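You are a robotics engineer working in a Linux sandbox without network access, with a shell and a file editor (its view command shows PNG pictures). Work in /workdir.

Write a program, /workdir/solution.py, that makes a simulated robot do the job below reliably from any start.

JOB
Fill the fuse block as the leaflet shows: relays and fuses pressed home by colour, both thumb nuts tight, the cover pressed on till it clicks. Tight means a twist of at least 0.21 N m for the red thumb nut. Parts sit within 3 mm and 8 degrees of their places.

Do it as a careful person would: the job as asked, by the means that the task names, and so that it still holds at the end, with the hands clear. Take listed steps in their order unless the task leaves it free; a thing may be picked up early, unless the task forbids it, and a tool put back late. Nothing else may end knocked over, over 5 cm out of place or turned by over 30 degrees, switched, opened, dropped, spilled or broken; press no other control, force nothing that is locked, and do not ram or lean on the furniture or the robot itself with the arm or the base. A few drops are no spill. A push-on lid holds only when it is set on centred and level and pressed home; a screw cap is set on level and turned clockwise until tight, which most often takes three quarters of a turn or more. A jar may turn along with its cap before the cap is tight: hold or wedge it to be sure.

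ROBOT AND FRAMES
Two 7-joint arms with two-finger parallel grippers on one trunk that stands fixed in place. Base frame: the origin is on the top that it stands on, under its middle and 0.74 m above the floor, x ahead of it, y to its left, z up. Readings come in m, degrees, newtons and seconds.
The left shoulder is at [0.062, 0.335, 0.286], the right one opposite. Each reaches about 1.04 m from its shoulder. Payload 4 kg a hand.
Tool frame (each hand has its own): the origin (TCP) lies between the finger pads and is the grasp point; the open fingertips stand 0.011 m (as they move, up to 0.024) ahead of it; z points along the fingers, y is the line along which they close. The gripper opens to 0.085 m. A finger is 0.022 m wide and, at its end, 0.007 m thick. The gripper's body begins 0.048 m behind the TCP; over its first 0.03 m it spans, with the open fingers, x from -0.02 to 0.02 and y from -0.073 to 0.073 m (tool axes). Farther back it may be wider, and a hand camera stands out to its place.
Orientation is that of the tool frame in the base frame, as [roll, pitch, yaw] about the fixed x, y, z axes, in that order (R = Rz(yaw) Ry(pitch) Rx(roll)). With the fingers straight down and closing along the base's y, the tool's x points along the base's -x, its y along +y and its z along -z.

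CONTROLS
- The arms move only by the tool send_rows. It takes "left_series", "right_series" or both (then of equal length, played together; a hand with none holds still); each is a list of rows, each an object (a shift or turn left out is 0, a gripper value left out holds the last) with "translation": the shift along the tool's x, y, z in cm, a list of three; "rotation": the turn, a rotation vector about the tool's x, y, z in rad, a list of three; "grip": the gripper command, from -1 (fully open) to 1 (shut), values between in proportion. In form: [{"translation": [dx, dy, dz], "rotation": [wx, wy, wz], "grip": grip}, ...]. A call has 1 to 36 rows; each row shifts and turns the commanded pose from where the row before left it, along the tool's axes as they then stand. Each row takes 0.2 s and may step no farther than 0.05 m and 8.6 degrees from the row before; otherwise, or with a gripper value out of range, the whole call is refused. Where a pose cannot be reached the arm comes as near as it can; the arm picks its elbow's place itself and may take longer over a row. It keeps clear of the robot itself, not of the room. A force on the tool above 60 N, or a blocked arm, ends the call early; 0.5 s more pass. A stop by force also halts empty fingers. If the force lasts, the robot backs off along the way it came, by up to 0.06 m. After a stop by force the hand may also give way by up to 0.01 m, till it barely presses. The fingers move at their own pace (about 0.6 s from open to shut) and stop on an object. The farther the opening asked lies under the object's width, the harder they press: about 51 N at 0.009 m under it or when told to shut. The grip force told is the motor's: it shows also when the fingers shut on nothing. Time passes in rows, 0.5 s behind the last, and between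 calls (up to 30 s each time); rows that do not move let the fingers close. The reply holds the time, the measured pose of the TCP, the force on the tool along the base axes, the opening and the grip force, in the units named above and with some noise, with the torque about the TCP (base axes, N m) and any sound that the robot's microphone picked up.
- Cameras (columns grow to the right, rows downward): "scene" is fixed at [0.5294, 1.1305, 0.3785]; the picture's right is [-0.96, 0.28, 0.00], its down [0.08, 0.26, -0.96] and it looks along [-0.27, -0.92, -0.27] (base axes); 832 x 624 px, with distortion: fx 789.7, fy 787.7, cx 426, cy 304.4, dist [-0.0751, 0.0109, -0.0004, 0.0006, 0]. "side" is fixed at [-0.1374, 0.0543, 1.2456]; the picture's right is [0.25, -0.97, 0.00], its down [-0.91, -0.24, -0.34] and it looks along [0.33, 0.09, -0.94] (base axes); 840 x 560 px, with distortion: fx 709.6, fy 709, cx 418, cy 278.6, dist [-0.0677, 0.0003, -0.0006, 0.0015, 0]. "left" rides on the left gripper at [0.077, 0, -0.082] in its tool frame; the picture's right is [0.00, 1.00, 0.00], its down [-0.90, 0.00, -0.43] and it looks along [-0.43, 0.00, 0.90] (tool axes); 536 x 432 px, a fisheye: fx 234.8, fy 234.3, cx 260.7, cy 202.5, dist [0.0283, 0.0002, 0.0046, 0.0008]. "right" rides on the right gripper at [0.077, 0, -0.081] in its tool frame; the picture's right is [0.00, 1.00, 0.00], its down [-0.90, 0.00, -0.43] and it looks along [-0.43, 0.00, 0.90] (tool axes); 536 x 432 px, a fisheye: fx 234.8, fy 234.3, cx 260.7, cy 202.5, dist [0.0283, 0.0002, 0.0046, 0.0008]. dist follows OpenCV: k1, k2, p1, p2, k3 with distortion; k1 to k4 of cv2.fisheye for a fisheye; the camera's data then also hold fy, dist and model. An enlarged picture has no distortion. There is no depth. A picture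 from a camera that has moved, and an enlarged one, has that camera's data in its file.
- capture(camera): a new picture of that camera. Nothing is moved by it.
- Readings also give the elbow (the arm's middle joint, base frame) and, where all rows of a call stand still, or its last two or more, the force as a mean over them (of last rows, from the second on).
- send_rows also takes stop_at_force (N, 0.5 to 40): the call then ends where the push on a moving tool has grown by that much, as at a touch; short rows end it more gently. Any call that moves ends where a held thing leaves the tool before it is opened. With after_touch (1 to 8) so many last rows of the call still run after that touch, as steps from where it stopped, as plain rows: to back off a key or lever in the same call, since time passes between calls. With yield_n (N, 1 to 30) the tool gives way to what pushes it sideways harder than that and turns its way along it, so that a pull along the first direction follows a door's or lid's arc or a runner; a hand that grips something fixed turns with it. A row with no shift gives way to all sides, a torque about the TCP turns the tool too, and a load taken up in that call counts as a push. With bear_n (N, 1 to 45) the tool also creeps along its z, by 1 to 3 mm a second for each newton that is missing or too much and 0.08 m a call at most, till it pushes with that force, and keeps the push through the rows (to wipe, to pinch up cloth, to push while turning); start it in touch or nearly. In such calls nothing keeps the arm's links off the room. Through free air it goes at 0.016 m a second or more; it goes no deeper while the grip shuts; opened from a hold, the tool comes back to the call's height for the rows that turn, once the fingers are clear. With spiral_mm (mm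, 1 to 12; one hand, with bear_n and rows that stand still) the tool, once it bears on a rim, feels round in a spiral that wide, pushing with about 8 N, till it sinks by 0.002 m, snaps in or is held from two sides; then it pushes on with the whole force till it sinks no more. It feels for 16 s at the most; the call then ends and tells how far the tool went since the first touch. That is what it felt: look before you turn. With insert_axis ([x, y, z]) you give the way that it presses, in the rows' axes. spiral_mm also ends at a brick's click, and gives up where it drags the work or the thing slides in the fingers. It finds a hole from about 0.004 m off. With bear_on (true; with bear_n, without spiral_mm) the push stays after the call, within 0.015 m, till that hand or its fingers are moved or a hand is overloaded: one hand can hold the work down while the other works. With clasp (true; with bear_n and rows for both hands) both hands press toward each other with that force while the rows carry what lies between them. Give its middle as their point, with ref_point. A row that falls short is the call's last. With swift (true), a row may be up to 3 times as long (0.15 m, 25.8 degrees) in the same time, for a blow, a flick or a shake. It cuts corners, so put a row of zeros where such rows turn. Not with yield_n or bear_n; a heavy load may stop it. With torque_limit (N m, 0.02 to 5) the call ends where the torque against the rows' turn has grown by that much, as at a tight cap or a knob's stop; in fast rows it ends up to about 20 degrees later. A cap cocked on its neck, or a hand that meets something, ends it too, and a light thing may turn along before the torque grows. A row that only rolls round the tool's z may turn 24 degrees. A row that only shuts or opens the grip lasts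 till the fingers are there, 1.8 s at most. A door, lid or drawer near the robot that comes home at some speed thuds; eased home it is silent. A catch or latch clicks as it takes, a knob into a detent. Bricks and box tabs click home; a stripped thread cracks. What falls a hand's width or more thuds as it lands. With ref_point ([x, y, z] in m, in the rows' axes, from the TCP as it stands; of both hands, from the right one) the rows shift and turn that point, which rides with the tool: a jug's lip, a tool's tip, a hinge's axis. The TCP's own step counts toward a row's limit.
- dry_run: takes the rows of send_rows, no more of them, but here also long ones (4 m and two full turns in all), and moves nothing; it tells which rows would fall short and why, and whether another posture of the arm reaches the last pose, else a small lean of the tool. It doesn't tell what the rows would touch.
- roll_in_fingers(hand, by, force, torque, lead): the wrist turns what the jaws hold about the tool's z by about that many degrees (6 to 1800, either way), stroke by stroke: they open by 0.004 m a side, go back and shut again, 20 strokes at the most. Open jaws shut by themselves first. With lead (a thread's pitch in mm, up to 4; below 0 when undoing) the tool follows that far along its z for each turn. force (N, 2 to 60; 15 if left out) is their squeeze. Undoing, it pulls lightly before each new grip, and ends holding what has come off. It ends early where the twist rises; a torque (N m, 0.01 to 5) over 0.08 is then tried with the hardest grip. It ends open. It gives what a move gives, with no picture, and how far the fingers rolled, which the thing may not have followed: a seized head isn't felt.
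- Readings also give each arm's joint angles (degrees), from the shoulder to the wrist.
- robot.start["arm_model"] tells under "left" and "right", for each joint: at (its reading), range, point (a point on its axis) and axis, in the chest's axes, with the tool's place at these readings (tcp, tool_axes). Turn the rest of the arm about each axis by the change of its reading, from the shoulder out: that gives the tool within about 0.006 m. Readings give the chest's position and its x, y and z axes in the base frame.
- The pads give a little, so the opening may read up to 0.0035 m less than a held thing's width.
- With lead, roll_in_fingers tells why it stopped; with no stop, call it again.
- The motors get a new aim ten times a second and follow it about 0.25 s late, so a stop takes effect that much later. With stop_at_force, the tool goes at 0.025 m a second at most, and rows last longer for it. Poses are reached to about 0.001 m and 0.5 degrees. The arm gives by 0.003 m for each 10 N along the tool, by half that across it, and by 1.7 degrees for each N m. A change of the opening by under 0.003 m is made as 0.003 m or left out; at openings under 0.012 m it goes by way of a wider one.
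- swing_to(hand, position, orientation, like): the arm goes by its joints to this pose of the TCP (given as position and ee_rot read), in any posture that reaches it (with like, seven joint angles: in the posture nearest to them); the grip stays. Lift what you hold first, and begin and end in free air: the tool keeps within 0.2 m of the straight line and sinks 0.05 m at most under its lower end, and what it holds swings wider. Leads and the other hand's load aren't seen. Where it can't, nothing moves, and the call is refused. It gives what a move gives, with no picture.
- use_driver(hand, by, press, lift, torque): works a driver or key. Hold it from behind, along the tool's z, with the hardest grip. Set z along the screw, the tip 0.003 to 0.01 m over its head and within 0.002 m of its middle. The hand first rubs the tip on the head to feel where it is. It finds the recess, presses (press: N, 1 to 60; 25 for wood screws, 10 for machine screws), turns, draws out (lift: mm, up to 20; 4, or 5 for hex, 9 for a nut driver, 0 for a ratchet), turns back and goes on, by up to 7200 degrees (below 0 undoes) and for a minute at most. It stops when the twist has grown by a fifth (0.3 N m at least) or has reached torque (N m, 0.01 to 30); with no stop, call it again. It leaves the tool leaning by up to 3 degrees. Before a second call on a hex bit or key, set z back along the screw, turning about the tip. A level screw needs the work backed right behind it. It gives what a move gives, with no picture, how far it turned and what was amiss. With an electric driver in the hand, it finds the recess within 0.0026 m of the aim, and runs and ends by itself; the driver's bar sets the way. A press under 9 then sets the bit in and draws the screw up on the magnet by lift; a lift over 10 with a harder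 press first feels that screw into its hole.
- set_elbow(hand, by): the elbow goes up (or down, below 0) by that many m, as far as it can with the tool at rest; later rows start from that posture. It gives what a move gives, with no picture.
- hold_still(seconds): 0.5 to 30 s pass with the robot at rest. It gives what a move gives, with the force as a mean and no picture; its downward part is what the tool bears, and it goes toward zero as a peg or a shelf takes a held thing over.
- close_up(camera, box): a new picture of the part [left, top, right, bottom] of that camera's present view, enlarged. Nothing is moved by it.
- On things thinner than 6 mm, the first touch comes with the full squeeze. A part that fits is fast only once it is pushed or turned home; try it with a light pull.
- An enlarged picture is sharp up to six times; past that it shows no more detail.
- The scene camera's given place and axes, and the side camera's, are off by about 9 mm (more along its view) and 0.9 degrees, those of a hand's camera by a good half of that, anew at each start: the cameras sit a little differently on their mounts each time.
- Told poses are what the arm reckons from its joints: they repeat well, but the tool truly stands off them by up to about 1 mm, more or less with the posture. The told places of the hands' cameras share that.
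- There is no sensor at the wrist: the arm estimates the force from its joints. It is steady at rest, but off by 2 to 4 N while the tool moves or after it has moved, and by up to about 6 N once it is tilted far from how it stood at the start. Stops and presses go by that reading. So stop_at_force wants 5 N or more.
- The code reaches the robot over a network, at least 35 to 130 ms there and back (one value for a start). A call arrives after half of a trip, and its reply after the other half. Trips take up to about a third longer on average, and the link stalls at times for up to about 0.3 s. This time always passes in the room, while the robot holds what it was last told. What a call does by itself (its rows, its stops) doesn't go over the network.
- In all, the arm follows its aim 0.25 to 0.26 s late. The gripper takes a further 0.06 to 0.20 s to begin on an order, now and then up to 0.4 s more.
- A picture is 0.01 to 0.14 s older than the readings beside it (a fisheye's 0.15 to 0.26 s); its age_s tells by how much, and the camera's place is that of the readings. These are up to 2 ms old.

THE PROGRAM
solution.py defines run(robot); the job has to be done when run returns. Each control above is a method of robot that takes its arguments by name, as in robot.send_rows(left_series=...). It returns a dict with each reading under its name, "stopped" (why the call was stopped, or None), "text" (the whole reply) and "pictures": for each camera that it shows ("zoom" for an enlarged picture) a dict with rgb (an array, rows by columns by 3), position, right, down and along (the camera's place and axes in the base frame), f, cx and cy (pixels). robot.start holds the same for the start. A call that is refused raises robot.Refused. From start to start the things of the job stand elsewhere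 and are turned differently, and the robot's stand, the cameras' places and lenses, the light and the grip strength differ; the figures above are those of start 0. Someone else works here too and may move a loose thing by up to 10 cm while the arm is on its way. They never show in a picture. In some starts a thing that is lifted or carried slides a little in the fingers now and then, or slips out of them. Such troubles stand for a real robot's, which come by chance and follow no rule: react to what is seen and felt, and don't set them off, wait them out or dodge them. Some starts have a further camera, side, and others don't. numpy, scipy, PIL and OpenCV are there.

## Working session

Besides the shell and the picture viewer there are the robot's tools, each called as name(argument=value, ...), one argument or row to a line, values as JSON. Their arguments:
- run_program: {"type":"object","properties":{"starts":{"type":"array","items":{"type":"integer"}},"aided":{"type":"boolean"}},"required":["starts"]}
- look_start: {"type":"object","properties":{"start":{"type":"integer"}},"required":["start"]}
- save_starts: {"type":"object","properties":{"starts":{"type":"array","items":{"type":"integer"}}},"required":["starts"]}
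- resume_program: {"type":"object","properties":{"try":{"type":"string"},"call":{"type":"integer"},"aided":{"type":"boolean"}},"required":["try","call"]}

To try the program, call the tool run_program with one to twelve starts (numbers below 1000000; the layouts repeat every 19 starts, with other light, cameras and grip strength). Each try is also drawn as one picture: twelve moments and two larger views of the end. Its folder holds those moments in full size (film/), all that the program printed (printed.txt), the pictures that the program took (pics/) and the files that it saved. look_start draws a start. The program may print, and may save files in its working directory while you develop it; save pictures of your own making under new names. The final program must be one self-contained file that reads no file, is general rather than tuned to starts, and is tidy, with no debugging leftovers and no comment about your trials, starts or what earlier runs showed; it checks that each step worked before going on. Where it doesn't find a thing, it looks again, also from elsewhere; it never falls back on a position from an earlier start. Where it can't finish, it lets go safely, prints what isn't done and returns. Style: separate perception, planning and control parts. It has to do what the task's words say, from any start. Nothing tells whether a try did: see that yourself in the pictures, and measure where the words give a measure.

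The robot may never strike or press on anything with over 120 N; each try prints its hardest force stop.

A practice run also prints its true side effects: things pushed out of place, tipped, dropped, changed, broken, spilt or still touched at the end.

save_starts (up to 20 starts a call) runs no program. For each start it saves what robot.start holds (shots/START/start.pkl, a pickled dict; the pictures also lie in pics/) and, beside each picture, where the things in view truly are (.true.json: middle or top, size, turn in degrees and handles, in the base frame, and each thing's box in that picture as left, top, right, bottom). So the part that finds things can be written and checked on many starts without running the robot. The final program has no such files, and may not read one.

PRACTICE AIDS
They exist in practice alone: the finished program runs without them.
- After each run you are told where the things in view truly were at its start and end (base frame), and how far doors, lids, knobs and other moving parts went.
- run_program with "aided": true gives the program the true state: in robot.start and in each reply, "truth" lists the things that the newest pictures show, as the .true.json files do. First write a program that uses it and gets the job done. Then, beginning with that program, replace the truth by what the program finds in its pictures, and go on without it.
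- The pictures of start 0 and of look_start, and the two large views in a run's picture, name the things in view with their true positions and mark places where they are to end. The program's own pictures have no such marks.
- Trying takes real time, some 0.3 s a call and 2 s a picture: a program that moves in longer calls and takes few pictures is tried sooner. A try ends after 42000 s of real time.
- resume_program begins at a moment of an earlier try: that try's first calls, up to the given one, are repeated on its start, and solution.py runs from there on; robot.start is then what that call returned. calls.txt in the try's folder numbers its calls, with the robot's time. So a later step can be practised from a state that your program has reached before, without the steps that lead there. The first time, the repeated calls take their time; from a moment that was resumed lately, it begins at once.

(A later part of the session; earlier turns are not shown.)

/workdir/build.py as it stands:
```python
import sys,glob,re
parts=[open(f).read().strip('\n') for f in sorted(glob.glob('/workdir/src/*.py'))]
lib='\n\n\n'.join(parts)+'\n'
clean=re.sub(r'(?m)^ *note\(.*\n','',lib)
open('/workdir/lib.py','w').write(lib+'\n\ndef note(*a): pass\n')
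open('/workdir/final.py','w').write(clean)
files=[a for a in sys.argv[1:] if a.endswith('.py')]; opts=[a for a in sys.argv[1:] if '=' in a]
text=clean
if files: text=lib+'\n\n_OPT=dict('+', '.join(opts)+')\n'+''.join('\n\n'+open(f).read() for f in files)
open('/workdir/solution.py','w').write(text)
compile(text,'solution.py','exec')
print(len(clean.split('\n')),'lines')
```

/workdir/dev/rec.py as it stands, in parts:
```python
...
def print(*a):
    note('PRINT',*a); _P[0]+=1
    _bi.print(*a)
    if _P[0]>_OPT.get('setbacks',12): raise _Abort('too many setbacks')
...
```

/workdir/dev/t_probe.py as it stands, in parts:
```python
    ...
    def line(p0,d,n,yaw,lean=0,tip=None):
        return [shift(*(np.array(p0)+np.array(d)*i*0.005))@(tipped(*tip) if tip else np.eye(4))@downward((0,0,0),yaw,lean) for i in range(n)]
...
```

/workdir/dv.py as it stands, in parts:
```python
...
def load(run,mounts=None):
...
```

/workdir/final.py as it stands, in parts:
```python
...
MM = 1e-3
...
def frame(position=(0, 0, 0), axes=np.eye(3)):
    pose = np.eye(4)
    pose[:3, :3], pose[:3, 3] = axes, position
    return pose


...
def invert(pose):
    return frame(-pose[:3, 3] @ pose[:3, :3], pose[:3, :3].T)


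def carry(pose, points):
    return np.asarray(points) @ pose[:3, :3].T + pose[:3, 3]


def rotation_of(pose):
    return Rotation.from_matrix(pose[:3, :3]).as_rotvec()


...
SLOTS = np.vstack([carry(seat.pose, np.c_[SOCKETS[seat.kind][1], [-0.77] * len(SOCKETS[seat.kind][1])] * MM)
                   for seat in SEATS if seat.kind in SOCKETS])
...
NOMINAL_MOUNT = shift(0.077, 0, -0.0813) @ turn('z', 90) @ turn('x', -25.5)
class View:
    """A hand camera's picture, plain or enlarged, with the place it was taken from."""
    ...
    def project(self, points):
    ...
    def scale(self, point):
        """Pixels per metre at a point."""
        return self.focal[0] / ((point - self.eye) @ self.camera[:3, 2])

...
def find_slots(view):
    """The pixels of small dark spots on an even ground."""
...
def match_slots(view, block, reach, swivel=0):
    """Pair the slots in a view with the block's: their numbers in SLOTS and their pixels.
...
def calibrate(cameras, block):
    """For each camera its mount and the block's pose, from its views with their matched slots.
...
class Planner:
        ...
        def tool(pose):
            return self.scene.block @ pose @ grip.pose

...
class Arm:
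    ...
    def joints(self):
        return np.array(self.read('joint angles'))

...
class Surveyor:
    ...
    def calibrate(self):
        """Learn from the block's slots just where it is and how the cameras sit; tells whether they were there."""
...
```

```bash
cd /workdir && cat src/30_view.py src/60_control.py src/39_scene.py; cat dv.py dev/rec.py
```

```text
# ======================================================================================
# Perception: pictures
# ======================================================================================

NOMINAL_MOUNT = shift(0.077, 0, -0.0813) @ turn('z', 90) @ turn('x', -25.5)


class View:
    """A hand camera's picture, plain or enlarged, with the place it was taken from."""

    def __init__(self, picture, tool, mount, opening, gains=(1, 1, 1)):
        self.rgb, self.gains = picture['rgb'], gains
        self.focal = np.array([picture['f'], picture.get('fy', picture['f'])])
        self.centre = np.array([picture['cx'], picture['cy']])
        self.fisheye = picture['dist'] if picture.get('model') == 'fisheye' else None
        self.size = np.array(self.rgb.shape[1::-1])
        self.tool, self.camera = tool, tool @ mount
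        self.hands = [(hand_shape(opening), tool)]
        self.edge_maps = {}

    @property
    def eye(self):
        return self.camera[:3, 3]

    @property
    def colours(self):
        """The picture without the camera's colour cast."""
        return self.rgb * np.float32(self.gains)

    def project(self, points):
        local = (np.asarray(points) - self.eye) @ self.camera[:3, :3]
        if self.fisheye is None:
            return local[..., :2] / np.maximum(local[..., 2:], 1e-6) * self.focal + self.centre
        radius = np.maximum(np.linalg.norm(local[..., :2], axis=-1, keepdims=True), 1e-9)
        angle = np.arctan2(radius, local[..., 2:])
        bent = angle * np.polyval([*self.fisheye[::-1], 1], angle ** 2)
        return local[..., :2] / radius * bent * self.focal + self.centre

    def on_level(self, pixels, height):
        """Where the rays through these pixels of an enlarged picture meet a level plane."""
        flat = (np.asarray(pixels) - self.centre) / self.focal
        rays = np.concatenate([flat, np.ones_like(flat[..., :1])], -1) @ self.camera[:3, :3].T
        return self.eye + rays * (height - self.eye[2]) / rays[..., 2:]

    def scale(self, point):
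        """Pixels per metre at a point."""
        return self.focal[0] / ((point - self.eye) @ self.camera[:3, 2])

    def holds(self, pixels, border=0):
        return np.all((pixels >= border) & (pixels <= self.size - 1 - border), axis=-1)

    def cover(self, point_sets, grown=0):
        """A mask of the pixels inside the outline of any of the convex sets of points."""
        mask = np.zeros(self.rgb.shape[:2], np.uint8)
        for points in point_sets:
            ahead = points[(points - self.eye) @ self.camera[:3, 2] > 0.02]
            if len(ahead) > 2:
                cv2.fillConvexPoly(mask, cv2.convexHull(np.int32(self.project(ahead).round())), 1)
        if grown:
            mask = (cv2.dilate if grown > 0 else cv2.erode)(mask, round_kernel(abs(grown)))
        return mask > 0

    def edge_map(self, blur=0):
        """The colour gradients' tensor (xx, xy, yy), relative to the brightness around."""
        if blur not in self.edge_maps:
            if blur:
                self.edge_maps[blur] = cv2.GaussianBlur(self.edge_map(), (0, 0), blur)
            else:
                image = cv2.GaussianBlur(self.rgb.astype(np.float32), (0, 0), 0.8)
                level = cv2.blur(image.mean(2), (15, 15))[..., None] + 25
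                x, y = (cv2.Sobel(image, -1, *order) / (8 * level) for order in ((1, 0), (0, 1)))
                self.edge_maps[0] = np.dstack([(x * x).sum(2), (x * y).sum(2), (y * y).sum(2)])
        return self.edge_maps[blur]


def round_kernel(radius):
    return cv2.getStructuringElement(cv2.MORPH_ELLIPSE, (2 * max(1, round(radius)) + 1,) * 2)


def solids_of(bodies, role=None):
    return [carry(pose, np.vstack(solid.rings)) for shape, pose in bodies
            for solid in shape.solids if role in (None, solid.role)]


def pick_pixels(image, pixels):
    """The image's values at these (column, row) positions."""
    pixels = np.asarray(pixels, np.float32)
    flat = pixels.reshape(-1, 2)
    rows = -(-len(flat) // 1024)
    grid = np.resize(flat, (rows, min(len(flat), 1024), 2))
    values = cv2.remap(image, grid, None, cv2.INTER_LINEAR, borderMode=cv2.BORDER_REPLICATE)
    return values.reshape(-1, *image.shape[2:])[:len(flat)].reshape(pixels.shape[:-1] + image.shape[2:])
# ======================================================================================
# Control: one arm with its gripper and camera
# ======================================================================================

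class Link:
    """The robot and its newest readings."""

    def __init__(self, robot):
        self.robot = robot
        self.reading = robot.start
        self.clicks = 0     # how many snaps and clicks have been heard
        self.busy = None    # the arm that moved last

    def act(self, control, **arguments):
        try:
            self.reading = getattr(self.robot, control)(**arguments)
        except self.robot.Refused as refusal:
            raise Refusal(f'{control} was refused: {refusal}') from None
        self.clicks += bool(re.search(r'heard:.*(snap|click)', self.reading['text']))
        return self.reading


class Arm:
    """One arm. It keeps track of the pose that it was last told, from which rows count."""
    WIDE_OPEN = 0.085
    HARDEST_PUSH = 50   # N

    def __init__(self, link, side):
        start = link.robot.start
        chest = frame(start['chest position'], np.array(start['chest axes']).T)
        self.link, self.side, self.partner = link, side, None
        self.outward = 1 if side == 'left' else -1
        self.chain = Chain(start['arm_model'][side], chest)
        self.home = stance(self, downward([0.3, 0.66 * self.outward, 0.36], 30 * self.outward))
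        self.aim = self.pose
        self.mount, self.gains = NOMINAL_MOUNT, np.ones(3)
        self.block = None       # the block's pose as this arm reckons it
        self.load = None        # the part in the fingers, with its pose in the tool's frame
        self.load_width = 0.0
        self.barred = []        # postures to which no way was found

    def read(self, name):
        return self.link.reading[f'{self.side}_{name}']

    @property
    def pose(self):
        axes = Rotation.from_euler('xyz', self.read('ee_rot'), degrees=True).as_matrix()
        return frame(self.read('position'), axes)

    @property
    def joints(self):
        return np.array(self.read('joint angles'))

    @property
    def opening(self):
        return self.read('opening')

    @property
    def holding(self):
        return self.load is not None and self.opening > 2 * MM

    @property
    def load_grip(self):
        return Grip(invert(self.load.pose), self.load_width)

    @property
    def load_in_place(self):
        return replace(self.load, pose=self.pose @ self.load.pose)

    def bodies(self, pose):
        """The hand and what it holds, with the tool at a pose."""
        held = [(self.load.kind.shape, pose @ self.load.pose)] if self.load else []
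        return [(hand_shape(self.opening), pose), *held]

    def rows_for(self, poses):
        moves = [invert(a) @ b for a, b in zip([self.aim] + poses, poses)]
        return [{'translation': (move[:3, 3] * 100).tolist(),
                 'rotation': rotation_of(move).tolist()} for move in moves]

    def send(self, poses, opening=None, **options):
        """Aim the tool at the poses in turn; returns why it was stopped, or None."""
        rows = self.rows_for(poses)
        if opening is not None:
            rows[0]['grip'] = float(np.clip(1 - 2 * opening / self.WIDE_OPEN, -1, 1))
        self.link.busy = self
        stopped = self.link.act('send_rows', **{f'{self.side}_series': rows}, **options)['stopped']
        self.aim = self.pose if stopped else poses[-1]
        return stopped

    def follow(self, poses, **options):
        """Move the tool through the poses, as far as it gets; returns why it was stopped, or None."""
        for first in range(0, len(poses), 36):
            if stopped := self.send(poses[first:first + 36], **options):
                return stopped
            distance, angle = gap_between(self.aim, self.pose)
            if distance > 4 * MM or angle > 2:
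                self.relax()
        return None

    def relax(self):
        """Aim at where the tool is, which ends any push."""
        self.swing(Stance(self, self.pose, self.joints, 0))

    def slide(self, goal, stride=0.04, rest=0, **options):
        """Go straight to a pose that has to be reached."""
        stopped = self.follow(straight(self.aim, goal, stride) + [goal] * rest, **options)
        if stopped or self.aim is not goal and gap_between(self.aim, goal)[0] > MM:
            raise Setback(f'the {self.side} hand did not get through: {stopped or "it fell short"}')

    def withdraw(self, direction, distance):
        """Draw the hand back, slowly at first, and come to rest."""
        clear, back = (frame(length * direction) @ self.aim for length in (15 * MM, max(distance, 20 * MM)))
        self.follow(straight(self.aim, clear, 6 * MM) + straight(clear, back, 0.02) + [back] * 2)

    @contextlib.contextmanager
    def reaching_in(self, way_out):
        """Whatever happens meanwhile, the hand comes back afterwards in a direction."""
        start = self.aim
        try:
            yield
        finally:
            self.withdraw(way_out, (start - self.aim)[:3, 3] @ way_out)

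    def bear(self, force, seconds, **options):
        """Creep straight down until something bears a light force, and leave off again."""
        self.send([self.aim] * round(seconds / 0.2), bear_n=force, insert_axis=(-self.aim[2, :3]).tolist(), **options)
        self.relax()

    def push_down(self, start, joints, force):
        """Push straight down under a pose. The arm gives sideways as well as upwards, so it aims against both."""
        aim = self.chain.sag(joints, -force * UP) @ shift(z=(self.pose - start)[2, 3]) @ start
        self.send(straight(self.aim, aim, 4 * MM) + [aim] * 2)

    def press(self, forces):
        """Push with each force in turn, up to the one after a click; returns how far the tool sank after the first."""
        start, joints, clicks, heights = self.aim, self.joints, self.link.clicks, []
        for force in forces:
            clicked = self.link.clicks > clicks
            self.push_down(start, joints, force)
            heights.append(self.pose[2, 3])
            note('   press', force, ((self.pose - start)[:3, 3] / MM).round(1), self.read('force'))
            swerved = np.linalg.norm((self.pose - start)[:2, 3]) > 4.5 * MM
            if clicked or swerved or self.read('force')[2] > self.HARDEST_PUSH:
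                break
        self.relax()
        return heights[0] - heights[-1]

    def roll(self, degrees, torque, lead):
        """Turn what is between the jaws, stroke by stroke. Returns how far, and whether the twist rose to the torque."""
        text = self.link.act('roll_in_fingers', hand=self.side, by=degrees, force=15, torque=torque, lead=lead)['text']
        self.relax()
        rolled = re.search(r'fingers rolled: (\d+)', text)
        return int(rolled[1]) if rolled else 0, 'rose to the torque' in text

    def grip(self, opening):
        self.send([self.aim], opening)

    def let_go(self, opening):
        self.grip(opening)
        self.load = None

    def settle(self):
        """Stand still until a picture no longer lags behind the readings."""
        self.follow([self.aim] * 2)

    def swing(self, goal):
        self.link.busy = self
        angles = Rotation.from_matrix(goal.pose[:3, :3]).as_euler('xyz', degrees=True)
        stopped = self.link.act('swing_to', hand=self.side, position=goal.pose[:3, 3].tolist(),
                                orientation=angles.tolist(), like=goal.joints.tolist())['stopped']
        self.aim = self.pose if stopped else goal.pose
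        if stopped:
            raise Setback(f'the {self.side} arm was stopped: {stopped}')

    def view_of(self, picture):
        view = View(picture, self.pose, self.mount, self.opening, self.gains)
        view.hands.append((hand_shape(self.partner.opening), self.partner.pose))
        return view

    def wide_view(self):
        return self.view_of(self.link.robot.capture(camera=self.side)['pictures'][self.side])

    def close_view(self, target, width):
        """An enlarged picture, about that wide at the target."""
        whole = self.view_of(self.link.robot.start['pictures'][self.side])
        half = max(whole.focal[0] * np.arctan(width / 2 / np.linalg.norm(target - whole.eye)), 24)
        middle = np.clip(whole.project(target), half, whole.size - 1 - half)
        window = np.r_[middle - half, middle + half].round().astype(int).tolist()
        return self.view_of(self.link.robot.close_up(camera=self.side, box=window)['pictures']['zoom'])
# ======================================================================================
# Perception: what is known to be where
# ======================================================================================

@dataclass
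class Scene:
    fixtures: list                                  # the robot's own feet, the leaflet and clutter
    block: np.ndarray = None
    tray: np.ndarray = None
    loose: list = field(default_factory=list)       # the cover too
    fitted: dict = field(default_factory=dict)      # parts by their seats
    bench: Overhead = None

    def bodies(self, without=None, loose=True):
        large = [(shape, pose) for shape, pose in ((BLOCK, self.block), (TRAY, self.tray)) if pose is not None]
        parts = [*self.fitted.values(), *(self.loose if loose else ())]
        return self.fixtures + large + [part.body for part in parts if part is not without]

    def loose_for(self, seat):
        """The loose parts that belong in a seat. One that has come to lie on the block goes before the others."""
        parts = [part for part in self.loose if part.kind is seat.kind and part.colour == seat.colour]
        return [part for part in parts if self.on_block(part)][:1] or parts

    def on_block(self, part):
        return part.middle[2] > 35 * MM and room([part.body], [(BLOCK, self.block)]) < 10 * MM

    def on_stud(self, part, seat):
        """Whether a nut stands on a seat's stud, so that its thread may have taken."""
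        offset = (part.pose - self.block @ seat.pose)[:3, 3]
        return part.kind is NUT and part.pose[2, 2] > 0.9 and np.linalg.norm(offset[:2]) < 4 * MM and offset[2] < NUT.engage

    def lacking(self):
        """The kinds and colours of which fewer parts are known than the empty seats need."""
        needed = Counter((seat.kind, seat.colour) for seat in SEATS if seat not in self.fitted)
        return needed - Counter((part.kind, part.colour) for part in self.loose)

    def is_wedged(self, part):
        """Whether a part stands on its pins in the tray where this has no place for them."""
        local = invert(self.tray) @ part.pose
        return (part.kind in SOCKETS and local[2, 2] > 0.9
                and TRAY.distances(carry(local, part.kind.shape.corners)).min() < 2 * MM
                and all(np.linalg.norm((place - local)[:2, 3]) > 5 * MM for _, place in TRAY_PLACES))

    def free_spots(self, radius):
        """Places on the bare bench with room around a thing of that radius, the most central first."""
        space = self.bench.clearances(self.bodies(), bench_edge=True)
        cells = np.argwhere(space[::12, ::12] > radius + 25 * MM) * 12
        spots = self.bench.place(cells)
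        return spots[np.argsort(np.linalg.norm(spots - [0.3, 0], axis=1) - np.minimum(space[tuple(cells.T)], radius + 0.05))]
import pickle,glob,json,numpy as np,cv2
from lib import *
np.set_printoptions(precision=2,suppress=True,linewidth=170)
def load(run,mounts=None):
    d=pickle.load(open(sorted(glob.glob(f'runs/{run}/rec.pkl'))[-1],'rb')); out=[]
    mounts=mounts or d.get('mounts') or {}
    for r in d['views']:
        v=View(dict(r['meta'],rgb=cv2.imdecode(r['png'],1)),r['tool'],mounts.get(r['side'],NOMINAL_MOUNT),r['opening']); v.tag=r['tag']; v.side=r['side']; v.load=r.get('load'); v.t=r.get('t'); out.append(v)
        if 'partner' in r: v.hands.append((hand_shape(r['partner'][0]),r['partner'][1]))
    for side in('left','right'):
        W=[v for v in out if v.side==side and v.tag=='wide']
        g=d.get('gains',{}).get(side, white_balance(W) if W else np.ones(3))
        for v in out:
            if v.side==side: v.gains=g
    return out,d
def sheet(ims,cols,out,size=None,labels=None):
    ims=[np.clip(np.nan_to_num(i),0,255).astype(np.uint8) for i in ims]; ims=[np.dstack([i]*3) if i.ndim==2 else i for i in ims]
    if size: ims=[cv2.resize(i,None,fx=size/max(i.shape),fy=size/max(i.shape),interpolation=cv2.INTER_AREA) for i in ims]
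    h=max(i.shape[0] for i in ims); w=max(i.shape[1] for i in ims); M=np.zeros((-(-len(ims)//cols)*h,cols*w,3),np.uint8)
    for k,i in enumerate(ims):
        y,x=k//cols*h,k%cols*w; M[y:y+i.shape[0],x:x+i.shape[1]]=i
        cv2.putText(M,str(labels[k] if labels else k),(x+3,y+13),0,0.42,(255,255,0),1,cv2.LINE_AA)
    cv2.imwrite(out,M[...,::-1])
def truth(start):
    th={}
    for f in sorted(glob.glob(f'shots/{start%19}/pics/*.true.json')):
        for t in json.load(open(f))['things']: th[(t['name'],tuple(t['centre']))]=t
    return list(th.values())
def draw(v,bodies,im=None,blockers=(),col=(255,0,255),up=1):
    im=(cv2.resize(v.rgb,None,fx=up,fy=up,interpolation=cv2.INTER_CUBIC) if im is None else im).copy()
    for shape,pose in bodies:
        o=Outline(shape,pose,v,blockers)
        for u,n,r in zip((o.pixels+0.5)*up-0.5,o.normals,o.body_rim):
            t=np.array([-n[1],n[0]])*1.5
            cv2.line(im,tuple(((u-t)*16).astype(int)),tuple(((u+t)*16).astype(int)),col if r else (0,255,255),1,cv2.LINE_AA,4)
    return im
X14=np.load('/workdir/cal14.npy'); M14=NOMINAL_MOUNT@twist(X14[:6]/1000); B14=shift(X14[6]/1000,X14[7]/1000)@turn('z',X14[8])
def old7(): 
    out=[]
    for n,z,(p,R),w in pickle.load(open('runs/007_start14/views.pkl','rb')):
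        v=View(z,frame(p,R),M14,w if np.isscalar(w) else 0.085); v.tag=n; out.append(v)
    return out
KINDS={k.name:k for k in LOOSE_KINDS+(COVER,)}
def mkpart(t): return Part(KINDS[t[0]],t[1],t[2],t[3])
def showrun(run,ids,out='/tmp/v.png',cols=4,size=380,overlay=True):
    d=pickle.load(open(sorted(glob.glob(f'runs/{run}*/rec.pkl'))[-1],'rb')); ims=[]; lab=[]
    for i in ids:
        r=d['views'][i]; v=mkview(d,i)
        st=(d['views'][i+1]['state'] if overlay=='after' and i+1<len(d['views']) else r['state'])
        bodies=[mkpart(p).body for p in st['loose']+list(st['fitted'].values())]
        for side,(p,w) in st['loads'].items():
            q=mkpart(p); bodies.append((q.kind.shape,(r['tool'] if side==r['side'] else r['partner'][1])@q.pose))
        im=cv2.resize(v.rgb,None,fx=size/536,fy=size/536,interpolation=cv2.INTER_AREA)
        ims.append(draw(v,bodies,im=im,up=size/536) if overlay else im); lab.append(f"{i} {r['side'][0]} {r['tag'][-30:]}")
    sheet(ims,cols,out,labels=lab); return d
def mkview(d,i):
    r=d['views'][i]; v=View(dict(r['meta'],rgb=cv2.imdecode(r['png'],1)),r['tool'],d['mounts'][r['side']],r['opening'],d['gains'][r['side']])
    v.hands.append((hand_shape(r['partner'][0]),r['partner'][1])); return v
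def mkscene(d,i):
    st=d['views'][i]['state']; fx=[]
    for k,(b,p) in enumerate(st['fixtures']):
        fx.append(([TRUNK,ARM_BASE,ARM_BASE,LEAFLET,WALL][k] if b is None else Shape([box(*(b[1]-b[0])[:2]/MM,b[0][2]/MM,b[1][2]/MM)],10),p))
    return Scene(fx,st['block'],st['tray'],[mkpart(p) for p in st['loose']],{SEATS[k]:mkpart(p) for k,p in st['fitted'].items()})
def pads(opening,th=6.5,dg=0.0):
    gap=opening/2/MM+dg; tip=tip_reach(opening)/MM; out=[]
    arc=[(7+4*np.sin(a),tip-4+4*np.cos(a)) for a in np.radians([90,60,30,0])]
    outline=[(11,tip-37.5)]+arc+[(-x,z) for x,z in arc[::-1]]+[(-11,tip-37.5)]
    for side in (turn('z',0),turn('z',180)):
        out.append(Solid(outline,-gap-th,-gap,place=side@turn('x',90)))
    return Shape(out,1.0)
import pickle as _pk, time as _tm, traceback as _tb, sys as _sys, builtins as _bi, glob as _gl
def heading_of(pose): return np.degrees(np.arctan2(pose[1, 0], pose[0, 0]))
_REC=[]; _LOG=open('log.txt','w'); _J=[None]; _N=[0]; _SN={}; _P=[0]; _TR=[None]; _T0=_tm.time()
np.set_printoptions(precision=3,suppress=True,linewidth=200)
class _Abort(Exception): pass
def note(*a):
    if a==('TRACE',''): return
    t=_J[0].link.reading['t'] if _J[0] else 0
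    _LOG.write(f'#{_N[0]} t{t:.0f} v{len(_REC)} '+' '.join(str(x.round(1) if isinstance(x,np.ndarray) and np.abs(x).max()>0.0 and a[0] in('measure_load',) else x) for x in a).replace('\n',' | ')+'\n'); _LOG.flush()
def print(*a):
    note('PRINT',*a); _P[0]+=1
    _bi.print(*a)
    if _P[0]>_OPT.get('setbacks',12): raise _Abort('too many setbacks')
def _stack(): return [f.name for f in _tb.extract_stack()][-12:-2]
def _pt(p): return (p.kind.name,p.colour,p.pose.copy(),p.quality)
def _state():
    sc=_J[0].scene
    return dict(block=sc.block,tray=sc.tray,fixtures=[(None,p) if s in(TRUNK,ARM_BASE,LEAFLET,WALL) else ((s.low,s.high),p) for s,p in sc.fixtures],loose=[_pt(p) for p in sc.loose],fitted={SEATS.index(s):_pt(p) for s,p in sc.fitted.items()},
      loads={a.side:(_pt(a.load),a.load_width) for a in _J[0].arms if a.load})
_KEEP=('overview','calibrate','locate','search','approach','take_up','hand_over','take_over','inspect','set_down','line_up','look_at','check_tray','find_cover')
class _Spy:
    def __init__(s,r,start): s._r=r; s.start=start; s.Refused=r.Refused
    def __getattr__(s,n):
        def f(**k):
            _N[0]+=1; r=getattr(s._r,n)(**k)
            if r.get('pictures') and 'truth' in r: _TR[0]=r['truth']
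            return r
        return f
_view_of=Arm.view_of
def _rec_view_of(self,pic):
    v=_view_of(self,pic)
    if pic is not self.link.robot.start['pictures'][self.side]:
        meta={k:x for k,x in pic.items() if k!='rgb'}; st=_stack()
        _REC.append(dict(tag='wide' if 'overview' in st else '/'.join(n for n in st if n in _KEEP),meta=meta,png=cv2.imencode('.jpg',pic['rgb'],[cv2.IMWRITE_JPEG_QUALITY,98,cv2.IMWRITE_JPEG_SAMPLING_FACTOR,cv2.IMWRITE_JPEG_SAMPLING_FACTOR_444])[1],tool=self.pose,opening=self.opening,side=self.side,joints=self.joints,t=self.link.reading['t'],
            partner=(self.partner.opening,self.partner.pose),state=_state(),truth=_TR[0]))
    return v
Arm.view_of=_rec_view_of
def _err(part,axes=np.eye(3)):
    T=_TR[0]
    if not T or part.kind in(NUT,COVER): return ''
    T=T['things'] if isinstance(T,dict) else T
    c=carry(part.pose,np.mean(part.kind.shape.bounds,0)); T=[t for t in T if 'centre' in t]
    if not T: return ''
    t=min(T,key=lambda t:np.linalg.norm(c-t['centre']))
    return 'err %s tilt %s/%.0f'%(((c-t['centre'])@axes/MM).round(1),t.get('tilt'),np.degrees(np.arccos(np.clip(part.pose[2,2],-1,1))))
_act=Link.act
def _rec_act(self,control,**k):
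    try: r=_act(self,control,**k)
    except Refusal as e: note('    REFUSED',k.get('hand'),np.round(k.get('position',0),3),np.round(k.get('like',0)),str(e)[:300]); raise
    extra=[l for l in r['text'].split('\n') if l.strip() and not re.match(r'(t:|left_|right_|chest|(left|right) joints allow|stops so far|hardest press)',l)]
    if extra or 'bear_n' in k:
        side=k.get('hand') or ('left' if 'left_series' in k else 'right')
        note('   ',control,side,*[f'{a}={b}' for a,b in k.items() if a in('bear_n','spiral_mm','stop_at_force')],'F',r[side+'_force'],'w',r[side+'_opening'],*extra)
    if r['t']>_OPT.get('tmax',3500): _OPT['tmax']=1e9; raise _Abort('too long')
    return r
Link.act=_rec_act
def _wrap(cls,name,show):
    f=getattr(cls,name)
    def _w(self,*a,**k):
        t0=_tm.process_time(); r=f(self,*a,**k); s=show(r,self,*a)
        if s: note(name,s,'cpu %.1f'%(_tm.process_time()-t0) if _tm.process_time()-t0>2 else '')
        return r
    setattr(cls,name,_w)
_wrap(Planner,'pick_for',lambda p,_,seat:p and f'== {seat}: {p.arm.side} {p.purpose} at {p.part.middle} q{p.part.quality:.2f} up {p.part.pose[2,2]:.2f} lean {np.degrees(np.arccos(min(1,-p.pose[2,2]))):.0f} gripcost {p.grip.cost:.1f}')
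_wrap(Planner,'resting_place',lambda p,*a:f'{p.part.middle}')
_wrap(Surveyor,'calibrate',lambda ok,s:f'{ok} '+' '.join(str(a.block[:2,3]/MM)+' %.2f'%heading_of(a.block) for a in s.arms if ok))
_wrap(Surveyor,'begin',lambda _,s:f'wall {s.scene.fixtures[4][1][0,3]:.3f} {len(s.scene.loose)} {[(k.name,c) for k,c in s.scene.lacking()]}')
_ml=measure_load
def measure_load(arm,*a):
    r=_ml(arm,*a); e=_err(arm.load_in_place,arm.pose[:3,:3])
    if e: note('      held',e)
    return r
_fill=Job.fill
def _rec_fill(self,seat):
    i=SEATS.index(seat)
    if i>_OPT.get('until',99): raise _Abort('until')
    _SN[_N[0]]=dict(seat=i,state=_state(),aims={a.side:a.aim for a in self.arms},busy=self.link.busy.side)
    note('snapshot seat',i,'real %.0f'%(_tm.time()-_T0))
    return _fill(self,seat)
Job.fill=_rec_fill
def _restore(J,d,call):
    K={k.name:k for k in LOOSE_KINDS+(COVER,)}; mk=lambda t:Part(K[t[0]],t[1],t[2],t[3]); sn=d['snaps'].get(call) or dict(state=d['_st'],aims={a.side:a.pose for a in J.arms},busy='left',seat=0); st=sn['state']; sc=J.scene
    sc.fixtures=[([TRUNK,ARM_BASE,ARM_BASE,LEAFLET,WALL][k] if b is None else Shape([box(*(b[1]-b[0])[:2]/MM,b[0][2]/MM,b[1][2]/MM)],10),p) for k,(b,p) in enumerate(st['fixtures'])]
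    sc.block,sc.tray,sc.loose,sc.fitted=st['block'],st['tray'],[mk(p) for p in st['loose']],{SEATS[k]:mk(p) for k,p in st['fitted'].items()}
    sc.bench=Overhead.__new__(Overhead); sc.bench.bench=sc.bench.seen=d['bench']
    if not any(s is WALL for s,_ in sc.fixtures): sc.fixtures.insert(4,(WALL,spot_wall(sc.bench)))
    for a in J.arms:
        a.mount,a.block,a.gains,a.aim=d['mounts'][a.side],d['blocks'][a.side],d['gains'][a.side],sn['aims'][a.side]
        if a.side in st['loads']: a.load,a.load_width=mk(st['loads'][a.side][0]),st['loads'][a.side][1]
        if a.side==sn['busy']: J.link.busy=a
    if 'recal' in _OPT:
        for a in J.arms: a.mount,a.block=_pk.load(open('/tmp/newcal.pkl','rb'))['015_start21',a.side]
    J.surveyor.begin=lambda:None
    f=J.fill; J.fill=lambda seat:f(seat) if SEATS.index(seat)>=sn['seat'] else None
    _N[0]=call
def run(robot):
    start=robot.start; d=None
    if 'resume' in _OPT:
        d=_pk.load(open(_gl.glob('/workdir/runs/%s*/rec.pkl'%_OPT['resume'][0])[0],'rb'))
        if len(_OPT['resume'])>2: d['_st']=d['views'][_OPT['resume'][2]]['state']
        del d['views']
        start={**d['start'],**{k:v for k,v in start.items() if k!='pictures'},'arm_model':d['start']['arm_model']}
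    J=_J[0]=Job(_Spy(robot,start))
    if d: _restore(J,d,_OPT['resume'][1])
    try: (globals().get('_test') or Job.do)(J)
    except _Abort as e: note('ABORT',e); _bi.print('ABORT',e)
    except Exception: note('CRASH',_tb.format_exc()); _bi.print(_tb.format_exc()[-900:])
    finally:
        note('END real %.0f cpu %.0f'%(_tm.time()-_T0,_tm.process_time()))
        _pk.dump(dict(views=_REC,mounts={a.side:a.mount for a in J.arms},blocks={a.side:a.block for a in J.arms},gains={a.side:a.gains for a in J.arms},end=_state(),snaps=_SN,
            bench=J.scene.bench.bench if J.scene.bench else None,start={k:v for k,v in start.items() if k!='truth'}),open('rec.pkl','wb'))
```

```bash
cd /workdir && python build.py >/dev/null; cat > dev/cal1.py <<'E'
from dv import *
import sys
def sightings(run):
    d=pickle.load(open(sorted(glob.glob(f'runs/{run}*/rec.pkl'))[0],'rb')) if isinstance(run,str) else run
    out={'left':[],'right':[]}; block=None
    for i,r in enumerate(d['views']):
        if r['tag']=='calibrate':
            v=View(dict(r['meta'],rgb=cv2.imdecode(r['png'],1)),r['tool'],NOMINAL_MOUNT,r['opening']); v.i=i; v.joints=r['joints']
            block=r['state']['block']
            s,p=match_slots(v,block,60*MM,7)
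            if len(s)>=18: out[r['side']].append((v,s,p))
    return out,block,d
def res(S,mount,pose):
    o=[]
    for v,s,p in S:
        v.camera=v.tool@mount; P=carry(pose,SLOTS[s]); e=(v.project(P)-p)/v.scale(P.mean(0))/MM
        o.append('%d:n%d med %.2f mean %s'%(v.i,len(s),np.median(np.abs(e)),e.mean(0).round(2)))
    return ' | '.join(o)
def show(m): 
    t=invert(NOMINAL_MOUNT)@m; return '%s %s'%((t[:3,3]/MM).round(2),np.degrees(rotation_of(t)).round(2))
if __name__=='__main__':
    S,block,d=sightings('054')
    T=d['views'][12]['truth']; T=T['things'] if isinstance(T,dict) else T
    for t in T[:40]:
        if 'block' in t['name']: print(t)
    for drop in (None,0,1,2,3):
        R=[s for k,s in enumerate(S['right']) if k!=drop]
        P=calibrate([S['left'],R],block)
        print(drop,'mount',show(P[1][0]),'block',(P[1][1][:2,3]/MM).round(2),(P[0][1][:2,3]/MM).round(2)); print('    ',res(S['right'],*P[1]))
    for v,s,p in S['right']+S['left']: print(v.i,v.joints,Rotation.from_matrix(v.tool[:3,:3]).as_euler('xyz',degrees=True),v.tool[:3,3],d['views'][v.i]['t'],d['views'][v.i]['meta'].get('age_s'))
E
./py dev/cal1.py; head -20 runs/054_start212/log.txt | cut -c1-250
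```

```text
None mount [-2.25  5.77  3.58] [-0.64  1.26 -0.64] block [361.35 239.19] [358.85 239.6 ]
     10:n40 med 0.24 mean [-0.14  0.31] | 11:n37 med 0.41 mean [ 0.29 -0.48] | 12:n30 med 0.66 mean [-0.76  0.55] | 13:n32 med 0.36 mean [ 0.54 -0.27]
0 mount [-0.36  6.97  4.12] [-0.22  0.91 -1.01] block [361.09 238.88] [358.86 239.66]
     10:n40 med 0.76 mean [-0.55  1.12] | 11:n37 med 0.20 mean [-0.01 -0.33] | 12:n30 med 0.51 mean [-0.51  0.4 ] | 13:n32 med 0.31 mean [ 0.59 -0.01]
1 mount [-0.54  6.66  4.18] [-0.44  0.72 -0.7 ] block [360.85 239.15] [358.85 239.48]
     10:n40 med 0.26 mean [-0.21 -0.07] | 11:n37 med 1.25 mean [ 1.   -1.58] | 12:n30 med 0.22 mean [-0.21  0.22] | 13:n32 med 0.31 mean [ 0.85 -0.06]
2 mount [0.07 4.69 2.63] [-0.89  0.65 -0.32] block [361.8  239.43] [358.84 239.31]
     10:n40 med 0.09 mean [-0.07  0.1 ] | 11:n37 med 0.10 mean [ 0.1  -0.01] | 12:n30 med 2.18 mean [-2.48  1.76] | 13:n32 med 0.10 mean [-0.02 -0.11]
3 mount [-2.06  6.68  3.54] [-0.48  1.19 -0.71] block [361.43 239.04] [358.86 239.63]
     10:n40 med 0.20 mean [0.11 0.31] | 11:n37 med 0.46 mean [ 0.24 -0.58] | 12:n30 med 0.38 mean [-0.62  0.16] | 13:n32 med 0.74 mean [ 0.9  -0.69]
10 [64.2 45.9 -2.3 61.5  1.5 72.5 23.7] [-179.8   -0.2   90. ] [0.31 0.22 0.17] 74.2 0.248
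11 [ 57.5  49.1  -1.3  55.2   0.8  75.7 121.2] [179.9  -0.2 179.8] [0.39 0.2  0.17] 81.3 0.25
12 [ 58.   34.9 -20.9  95.4  44.5  20.  160.3] [-164.7   33.2  -85.4] [0.28 0.29 0.19] 86.5 0.246
13 [ 65.   43.8  -0.3  68.2   0.5  67.8 -65.3] [180.   -0.3   0.2] [0.3  0.2  0.16] 100.1 0.241
6 [ 17.4  14.    1.8 118.6  -3.1  65.3 -43.7] [-168.7   14.1   31.3] [0.29 0.25 0.19] 44.3 0.182
7 [ 22.3   8.9  -4.9 128.2   1.1  43.   31.8] [179.9   0.  -59.7] [0.31 0.2  0.16] 50.5 0.193
8 [  4.6  23.5  -3.7 111.6   1.7  63.  140.7] [ 168.5  -14.1 -148.6] [0.35 0.29 0.16] 58.1 0.186
9 [ 21.9  15.9   0.3 115.1   0.1  49.1 158.3] [ 179.8   -0.1 -179.9] [0.39 0.2  0.17] 61.2 0.185
#45 t100 v14 calibrate True [358.853 239.598] -89.86 [361.352 239.193] -89.86 cpu 2.9
#54 t123 v17 begin wall 0.660 19 [] cpu 25.9
#54 t123 v17 snapshot seat 0 real 133
#54 t123 v17 pick_for == teal main fuse (125 A): right fit at [ 0.335 -0.155  0.028] q0.80 up 1.00 lean 0 gripcost 0.3 
#63 t138 v19 shut right w 16.8 for 16.6
#67 t145 v20 measure_load right 1 moved [-0.4 -1.4 -0.5] ang 0.8 q 0.82
#67 t145 v20       held err [-0.4 -3.5 -0. ] tilt 0/0
#67 t145 v20 line_up 125 A right lean 0 block None
#69 t149 v20     send_rows right bear_n=10 F [3.0, 2.9, 3.7] w 0.0168
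#70 t150 v20 lowered [0.8 0.8 0.4]
#73 t153 v21 look_at teal main fuse off [-0.1  0.2  2.1] ang 2.2 q 0.90
#73 t153 v21 snapshot seat 1 real 170
#73 t153 v21 pick_for == red thumb nut (inner stud): left fit at [ 0.293 -0.23   0.009] q0.97 up 1.00 lean 0 gripcost 0.7 
#85 t182 v23 shut left w 27.2 for 27.8
#89 t190 v24 measure_load left 1 moved [ 0.1 -0.2  0.3] ang 0.5 q 0.90
#89 t190 v24 line_up inner stud left lean 0 block [0.1 0.1 0. ]
#91 t194 v24     send_rows left bear_n=10 F [0.7, 0.1, 9.0] w 0.0272
#92 t194 v24 lowered [0.6 0.3 8.1]
#93 t260 v24     roll_in_fingers left F [-0.1, -1.6, 1.5] w 0.0413 fingers rolled: 960.0 strokes: 6
#94 t260 v24 rolled 960 [-0.5  1.1 -3.4]
```

```bash
cd /workdir && ./py - <<'E'
import sys; sys.path.insert(0,'dev')
from cal1 import *
S,block,d=sightings('054')
P=calibrate([S['left'],[s for k,s in enumerate(S['right']) if k!=2]],block)
v,s,p=S['right'][2]; v.camera=v.tool@P[1][0]
up=2
im=cv2.resize(v.rgb,None,fx=up,fy=up,interpolation=cv2.INTER_CUBIC)
for q in v.project(carry(P[1][1],SLOTS)): cv2.circle(im,tuple(((q+.5)*up).astype(int)),3,(255,0,255),-1)
for q in find_slots(v): cv2.circle(im,tuple(((q+.5)*up).astype(int)),6,(0,255,0),1)
for q,k in zip(p,s): cv2.line(im,tuple(((q+.5)*up).astype(int)),tuple(((v.project(carry(P[1][1],SLOTS[k]))+.5)*up).astype(int)),(255,255,0),1)
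cv2.imwrite('/tmp/v.png',im[...,::-1])
print(d['views'][12]['meta'])
print(d['views'][11]['meta'])
print(invert(d['views'][12]['tool'])@frame(d['views'][12]['meta']['position']))
print(invert(d['views'][11]['tool'])@frame(d['views'][11]['meta']['position']))
E
sed -n 36,46p runs/054_start212/calls.txt | cut -c1-250
```

```text
{'position': array([0.26, 0.18, 0.21]), 'right': array([-0.97,  0.07, -0.22]), 'down': array([-0.16,  0.52,  0.84]), 'along': array([ 0.17,  0.85, -0.49]), 'f': 336.9, 'cx': 267.0, 'cy': 444.1, 'age_s': 0.246}
{'position': array([0.31, 0.2 , 0.26]), 'right': array([0., 1., 0.]), 'down': array([ 0.9 , -0.  ,  0.43]), 'along': array([ 0.43,  0.  , -0.9 ]), 'f': 336.9, 'cx': 267.0, 'cy': 444.1, 'age_s': 0.25}
[[ 0.07 -0.83 -0.55  0.08]
 [-0.97  0.07 -0.22  0.  ]
 [ 0.22  0.55 -0.81 -0.08]
 [ 0.    0.    0.    1.  ]]
[[-1.    0.    0.    0.08]
 [ 0.    1.    0.    0.  ]
 [-0.    0.   -1.   -0.08]
 [ 0.    0.    0.    1.  ]]
36 74.3 s close_up
37 80.3 s swing_to
38 81.3 s send_rows
39 81.4 s close_up
40 85.3 s swing_to
41 86.5 s send_rows
42 86.6 s close_up
43 99.1 s swing_to
44 100.1 s send_rows
45 100.2 s close_up
46 109.6 s swing_to
```

View /tmp/v.png

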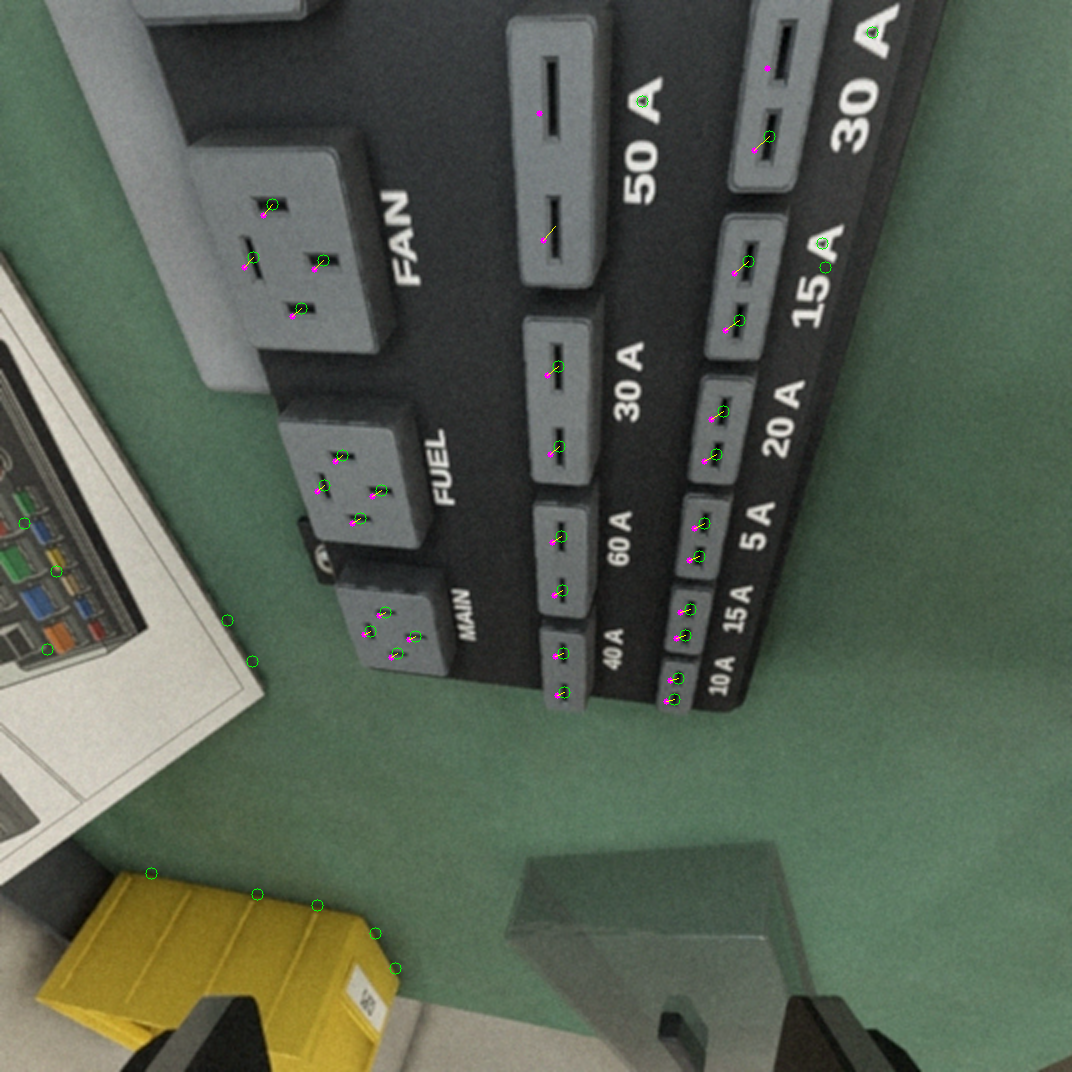

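```bash
cd /workdir && ls runs | grep -E '^(03[5-9]|04|05)' | tr '\n' ' ' | cut -c1-1500; cat > dev/cal2.py <<'E'
import sys; sys.path.insert(0,'dev')
from cal1 import *
rows=[]; store=[]
for f in sorted(glob.glob('runs/0[345]*/rec.pkl')):
    try: d=pickle.load(open(f,'rb'))
    except Exception as e: continue
    if sum(r['tag']=='calibrate' for r in d['views'])<8: continue
    S,block,_=sightings(d)
    if len(S['left'])!=4 or len(S['right'])!=4: print(f,len(S['left']),len(S['right'])); continue
    for side in S:
        for v,s,p in S[side]: v.rgb=None; v.hands=[]
    store.append((f,S,block))
pickle.dump(store,open('/tmp/cals.pkl','wb')); print(len(store))
E
./py dev/cal2.py
```

```text
035_start100 036_start100 037_start102 037_start106 037_start107 037_start109 037_start111 037_start112 037_start113 037_start118 037_start119 038_start120 038_start122 038_start123 038_start124 038_start126 038_start127 038_start129 038_start130 038_start132 038_start133 038_start137 038_start138 039_start129 040_start129 041_start134 041_start135 041_start136 041_start140 041_start144 041_start147 042_start150 042_start151 042_start152 042_start153 042_start154 042_start155 042_start156 042_start157 042_start158 042_start159 042_start160 042_start161 043_start140 044_start159 046_start159 047_start159 048_start162 048_start163 048_start164 048_start165 048_start166 048_start167 048_start168 048_start169 048_start170 048_start171 048_start172 048_start173 049_start134 050_start174 050_start175 050_start176 050_start177 050_start178 050_start179 050_start180 050_start181 051_start182 051_start183 051_start184 051_start185 051_start186 051_start187 051_start188 051_start189 051_start190 051_start191 051_start192 051_start193 052_start194 052_start195 052_start196 052_start197 052_start198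 052_start199 052_start200 052_start201 052_start202 052_start203 052_start204 052_start205 053_start206 053_start207 053_start208 053_start209 053_start210 053_start211 053_start212 053_start213 053_start214 053_start215 053_start216 053_start217 054_start212 
runs/031_start99/rec.pkl 53 0
69
```

```bash
cd /workdir && ./py - <<'E'
import sys; sys.path.insert(0,'dev')
from cal1 import *
store=pickle.load(open('/tmp/cals.pkl','rb')); rows=[]
for f,S,block in store:
    P=calibrate([S['left'],S['right']],block)
    if not P: print('none',f); continue
    for k,side in enumerate(('left','right')):
        for v,s,p in S[side]:
            v.camera=v.tool@P[k][0]; X=carry(P[k][1],SLOTS[s]); e=(v.project(X)-p)/v.scale(X.mean(0))/MM
            rows.append((np.linalg.norm(np.median(e,0)),np.median(np.abs(e)),np.degrees(np.arccos(-v.tool[2,2])),f[5:17],side,v.i,v.joints.round(0), np.linalg.norm((P[0][1]-P[1][1])[:2,3])/MM))
rows.sort(key=lambda r:-r[0])
for r in rows[:22]: print('%.2f %.2f lean %.0f'%r[:3],*r[3:7],'%.1f'%r[7])
A=np.array([r[:3] for r in rows])
for lo,hi in((0,5),(5,25),(25,60)):
    m=(A[:,2]>=lo)&(A[:,2]<hi); print(lo,hi,m.sum(),np.percentile(A[m,0],[50,90,99]),np.percentile(A[m,1],[50,90,99]))
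print(np.percentile([r[7] for r in rows],[10,50,90,100]))
E
```

```text
1.47 0.75 lean 36 030_start91/ left 9 [ 45.  30. -39. 116.  86.  25. 149.] 1.6
0.90 0.45 lean 36 048_start170 right 13 [ 54.  28. -39. 125. 101.  26. 153.] 1.3
0.87 0.66 lean 36 054_start212 right 12 [ 58.  35. -21.  95.  44.  20. 160.] 2.5
0.59 0.37 lean 36 048_start171 right 13 [ 47.  27. -39. 129. 106.  26. 153.] 0.3
0.58 0.36 lean 0 054_start212 right 13 [ 65.  44.  -0.  68.   0.  68. -65.] 2.5
0.57 0.30 lean 18 051_start193 left 8 [  5.  24.  -3. 111.   2.  64. 141.] 0.2
0.56 0.41 lean 0 054_start212 right 11 [ 58.  49.  -1.  55.   1.  76. 121.] 2.5
0.49 0.30 lean 0 037_start106 left 8 [-11.   9.  -3. 124.   1.  46. 128.] 1.5
0.47 0.24 lean 36 038_start137 right 12 [ 47.  40. -39.  93.  64.  29. 148.] 0.8
0.47 0.22 lean 18 054_start212 left 8 [  5.  24.  -4. 112.   2.  63. 141.] 2.5
0.44 0.20 lean 36 048_start169 right 12 [ 47.  41. -40.  92.  64.  30. 148.] 1.8
0.44 0.29 lean 36 031_start100 right 12 [ 47.  42. -40.  90.  62.  31. 150.] 0.4
0.43 0.30 lean 36 038_start138 right 12 [ 58.  35. -22.  95.  44.  21. 160.] 1.3
0.43 0.33 lean 18 048_start170 right 12 [ 61.  46. -21.  65.  18.  54. 158.] 1.3
0.43 0.24 lean 0 054_start212 right 10 [64. 46. -2. 62.  2. 72. 24.] 2.5
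0.41 0.28 lean 36 050_start176 right 12 [ 47.  40. -40.  94.  64.  29. 147.] 0.8
0.40 0.28 lean 0 048_start169 right 11 [ 58.  51.  -1.  52.   1.  77. 121.] 1.8
0.39 0.25 lean 0 048_start170 right 11 [ 63.  45.   2.  64.  -1.  71. 118.] 1.3
0.39 0.17 lean 0 037_start107 right 11 [ 58.  50.  -0.  52.   0.  77. 122.] 0.3
0.39 0.22 lean 0 051_start193 left 9 [ 21.  16.   0. 114.  -0.  50. 159.] 0.2
0.37 0.25 lean 36 031_start98/ right 12 [ 47.  41. -40.  92.  64.  30. 148.] 1.5
0.35 0.25 lean 0 048_start170 right 10 [70. 43.  0. 68. -0. 70. 20.] 1.3
0 5 284 [0.11 0.23 0.44] [0.09 0.15 0.29]
5 25 206 [0.11 0.21 0.43] [0.09 0.14 0.23]
25 60 62 [0.17 0.44 1.13] [0.12 0.28 0.7 ]
[0.17 0.67 1.38 2.53]
```

```bash
cd /workdir && cp solution.py /tmp/solution_clean.py && cat > solution.py <<'E'
import numpy as np, pickle
def run(robot):
    out=[]
    def show(tag,r): print(tag,r['t'],r['right_position'],r['right_ee_rot'],r['right_joint angles'],r['right_force'],r['stopped'])
    def pic(tag):
        r=robot.close_up(camera='right',box=[74,0,448,374]); show(tag,r); out.append((tag,r['pictures']['zoom'],r['right_position'],r['right_ee_rot']))
    show('start',robot.start); pic('after swing')
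    show('hold',robot.hold_still(seconds=0.5)); pic('after hold')
    show('hold',robot.hold_still(seconds=1.0)); pic('after hold')
    for k in range(3):
        show('rows',robot.send_rows(right_series=[{'translation':[0,0,0]}]*2)); pic('after rows')
    show('hold',robot.hold_still(seconds=1.0)); pic('after hold')
    pickle.dump(out,open('out.pkl','wb'))
E
```

```text
(no output)
```

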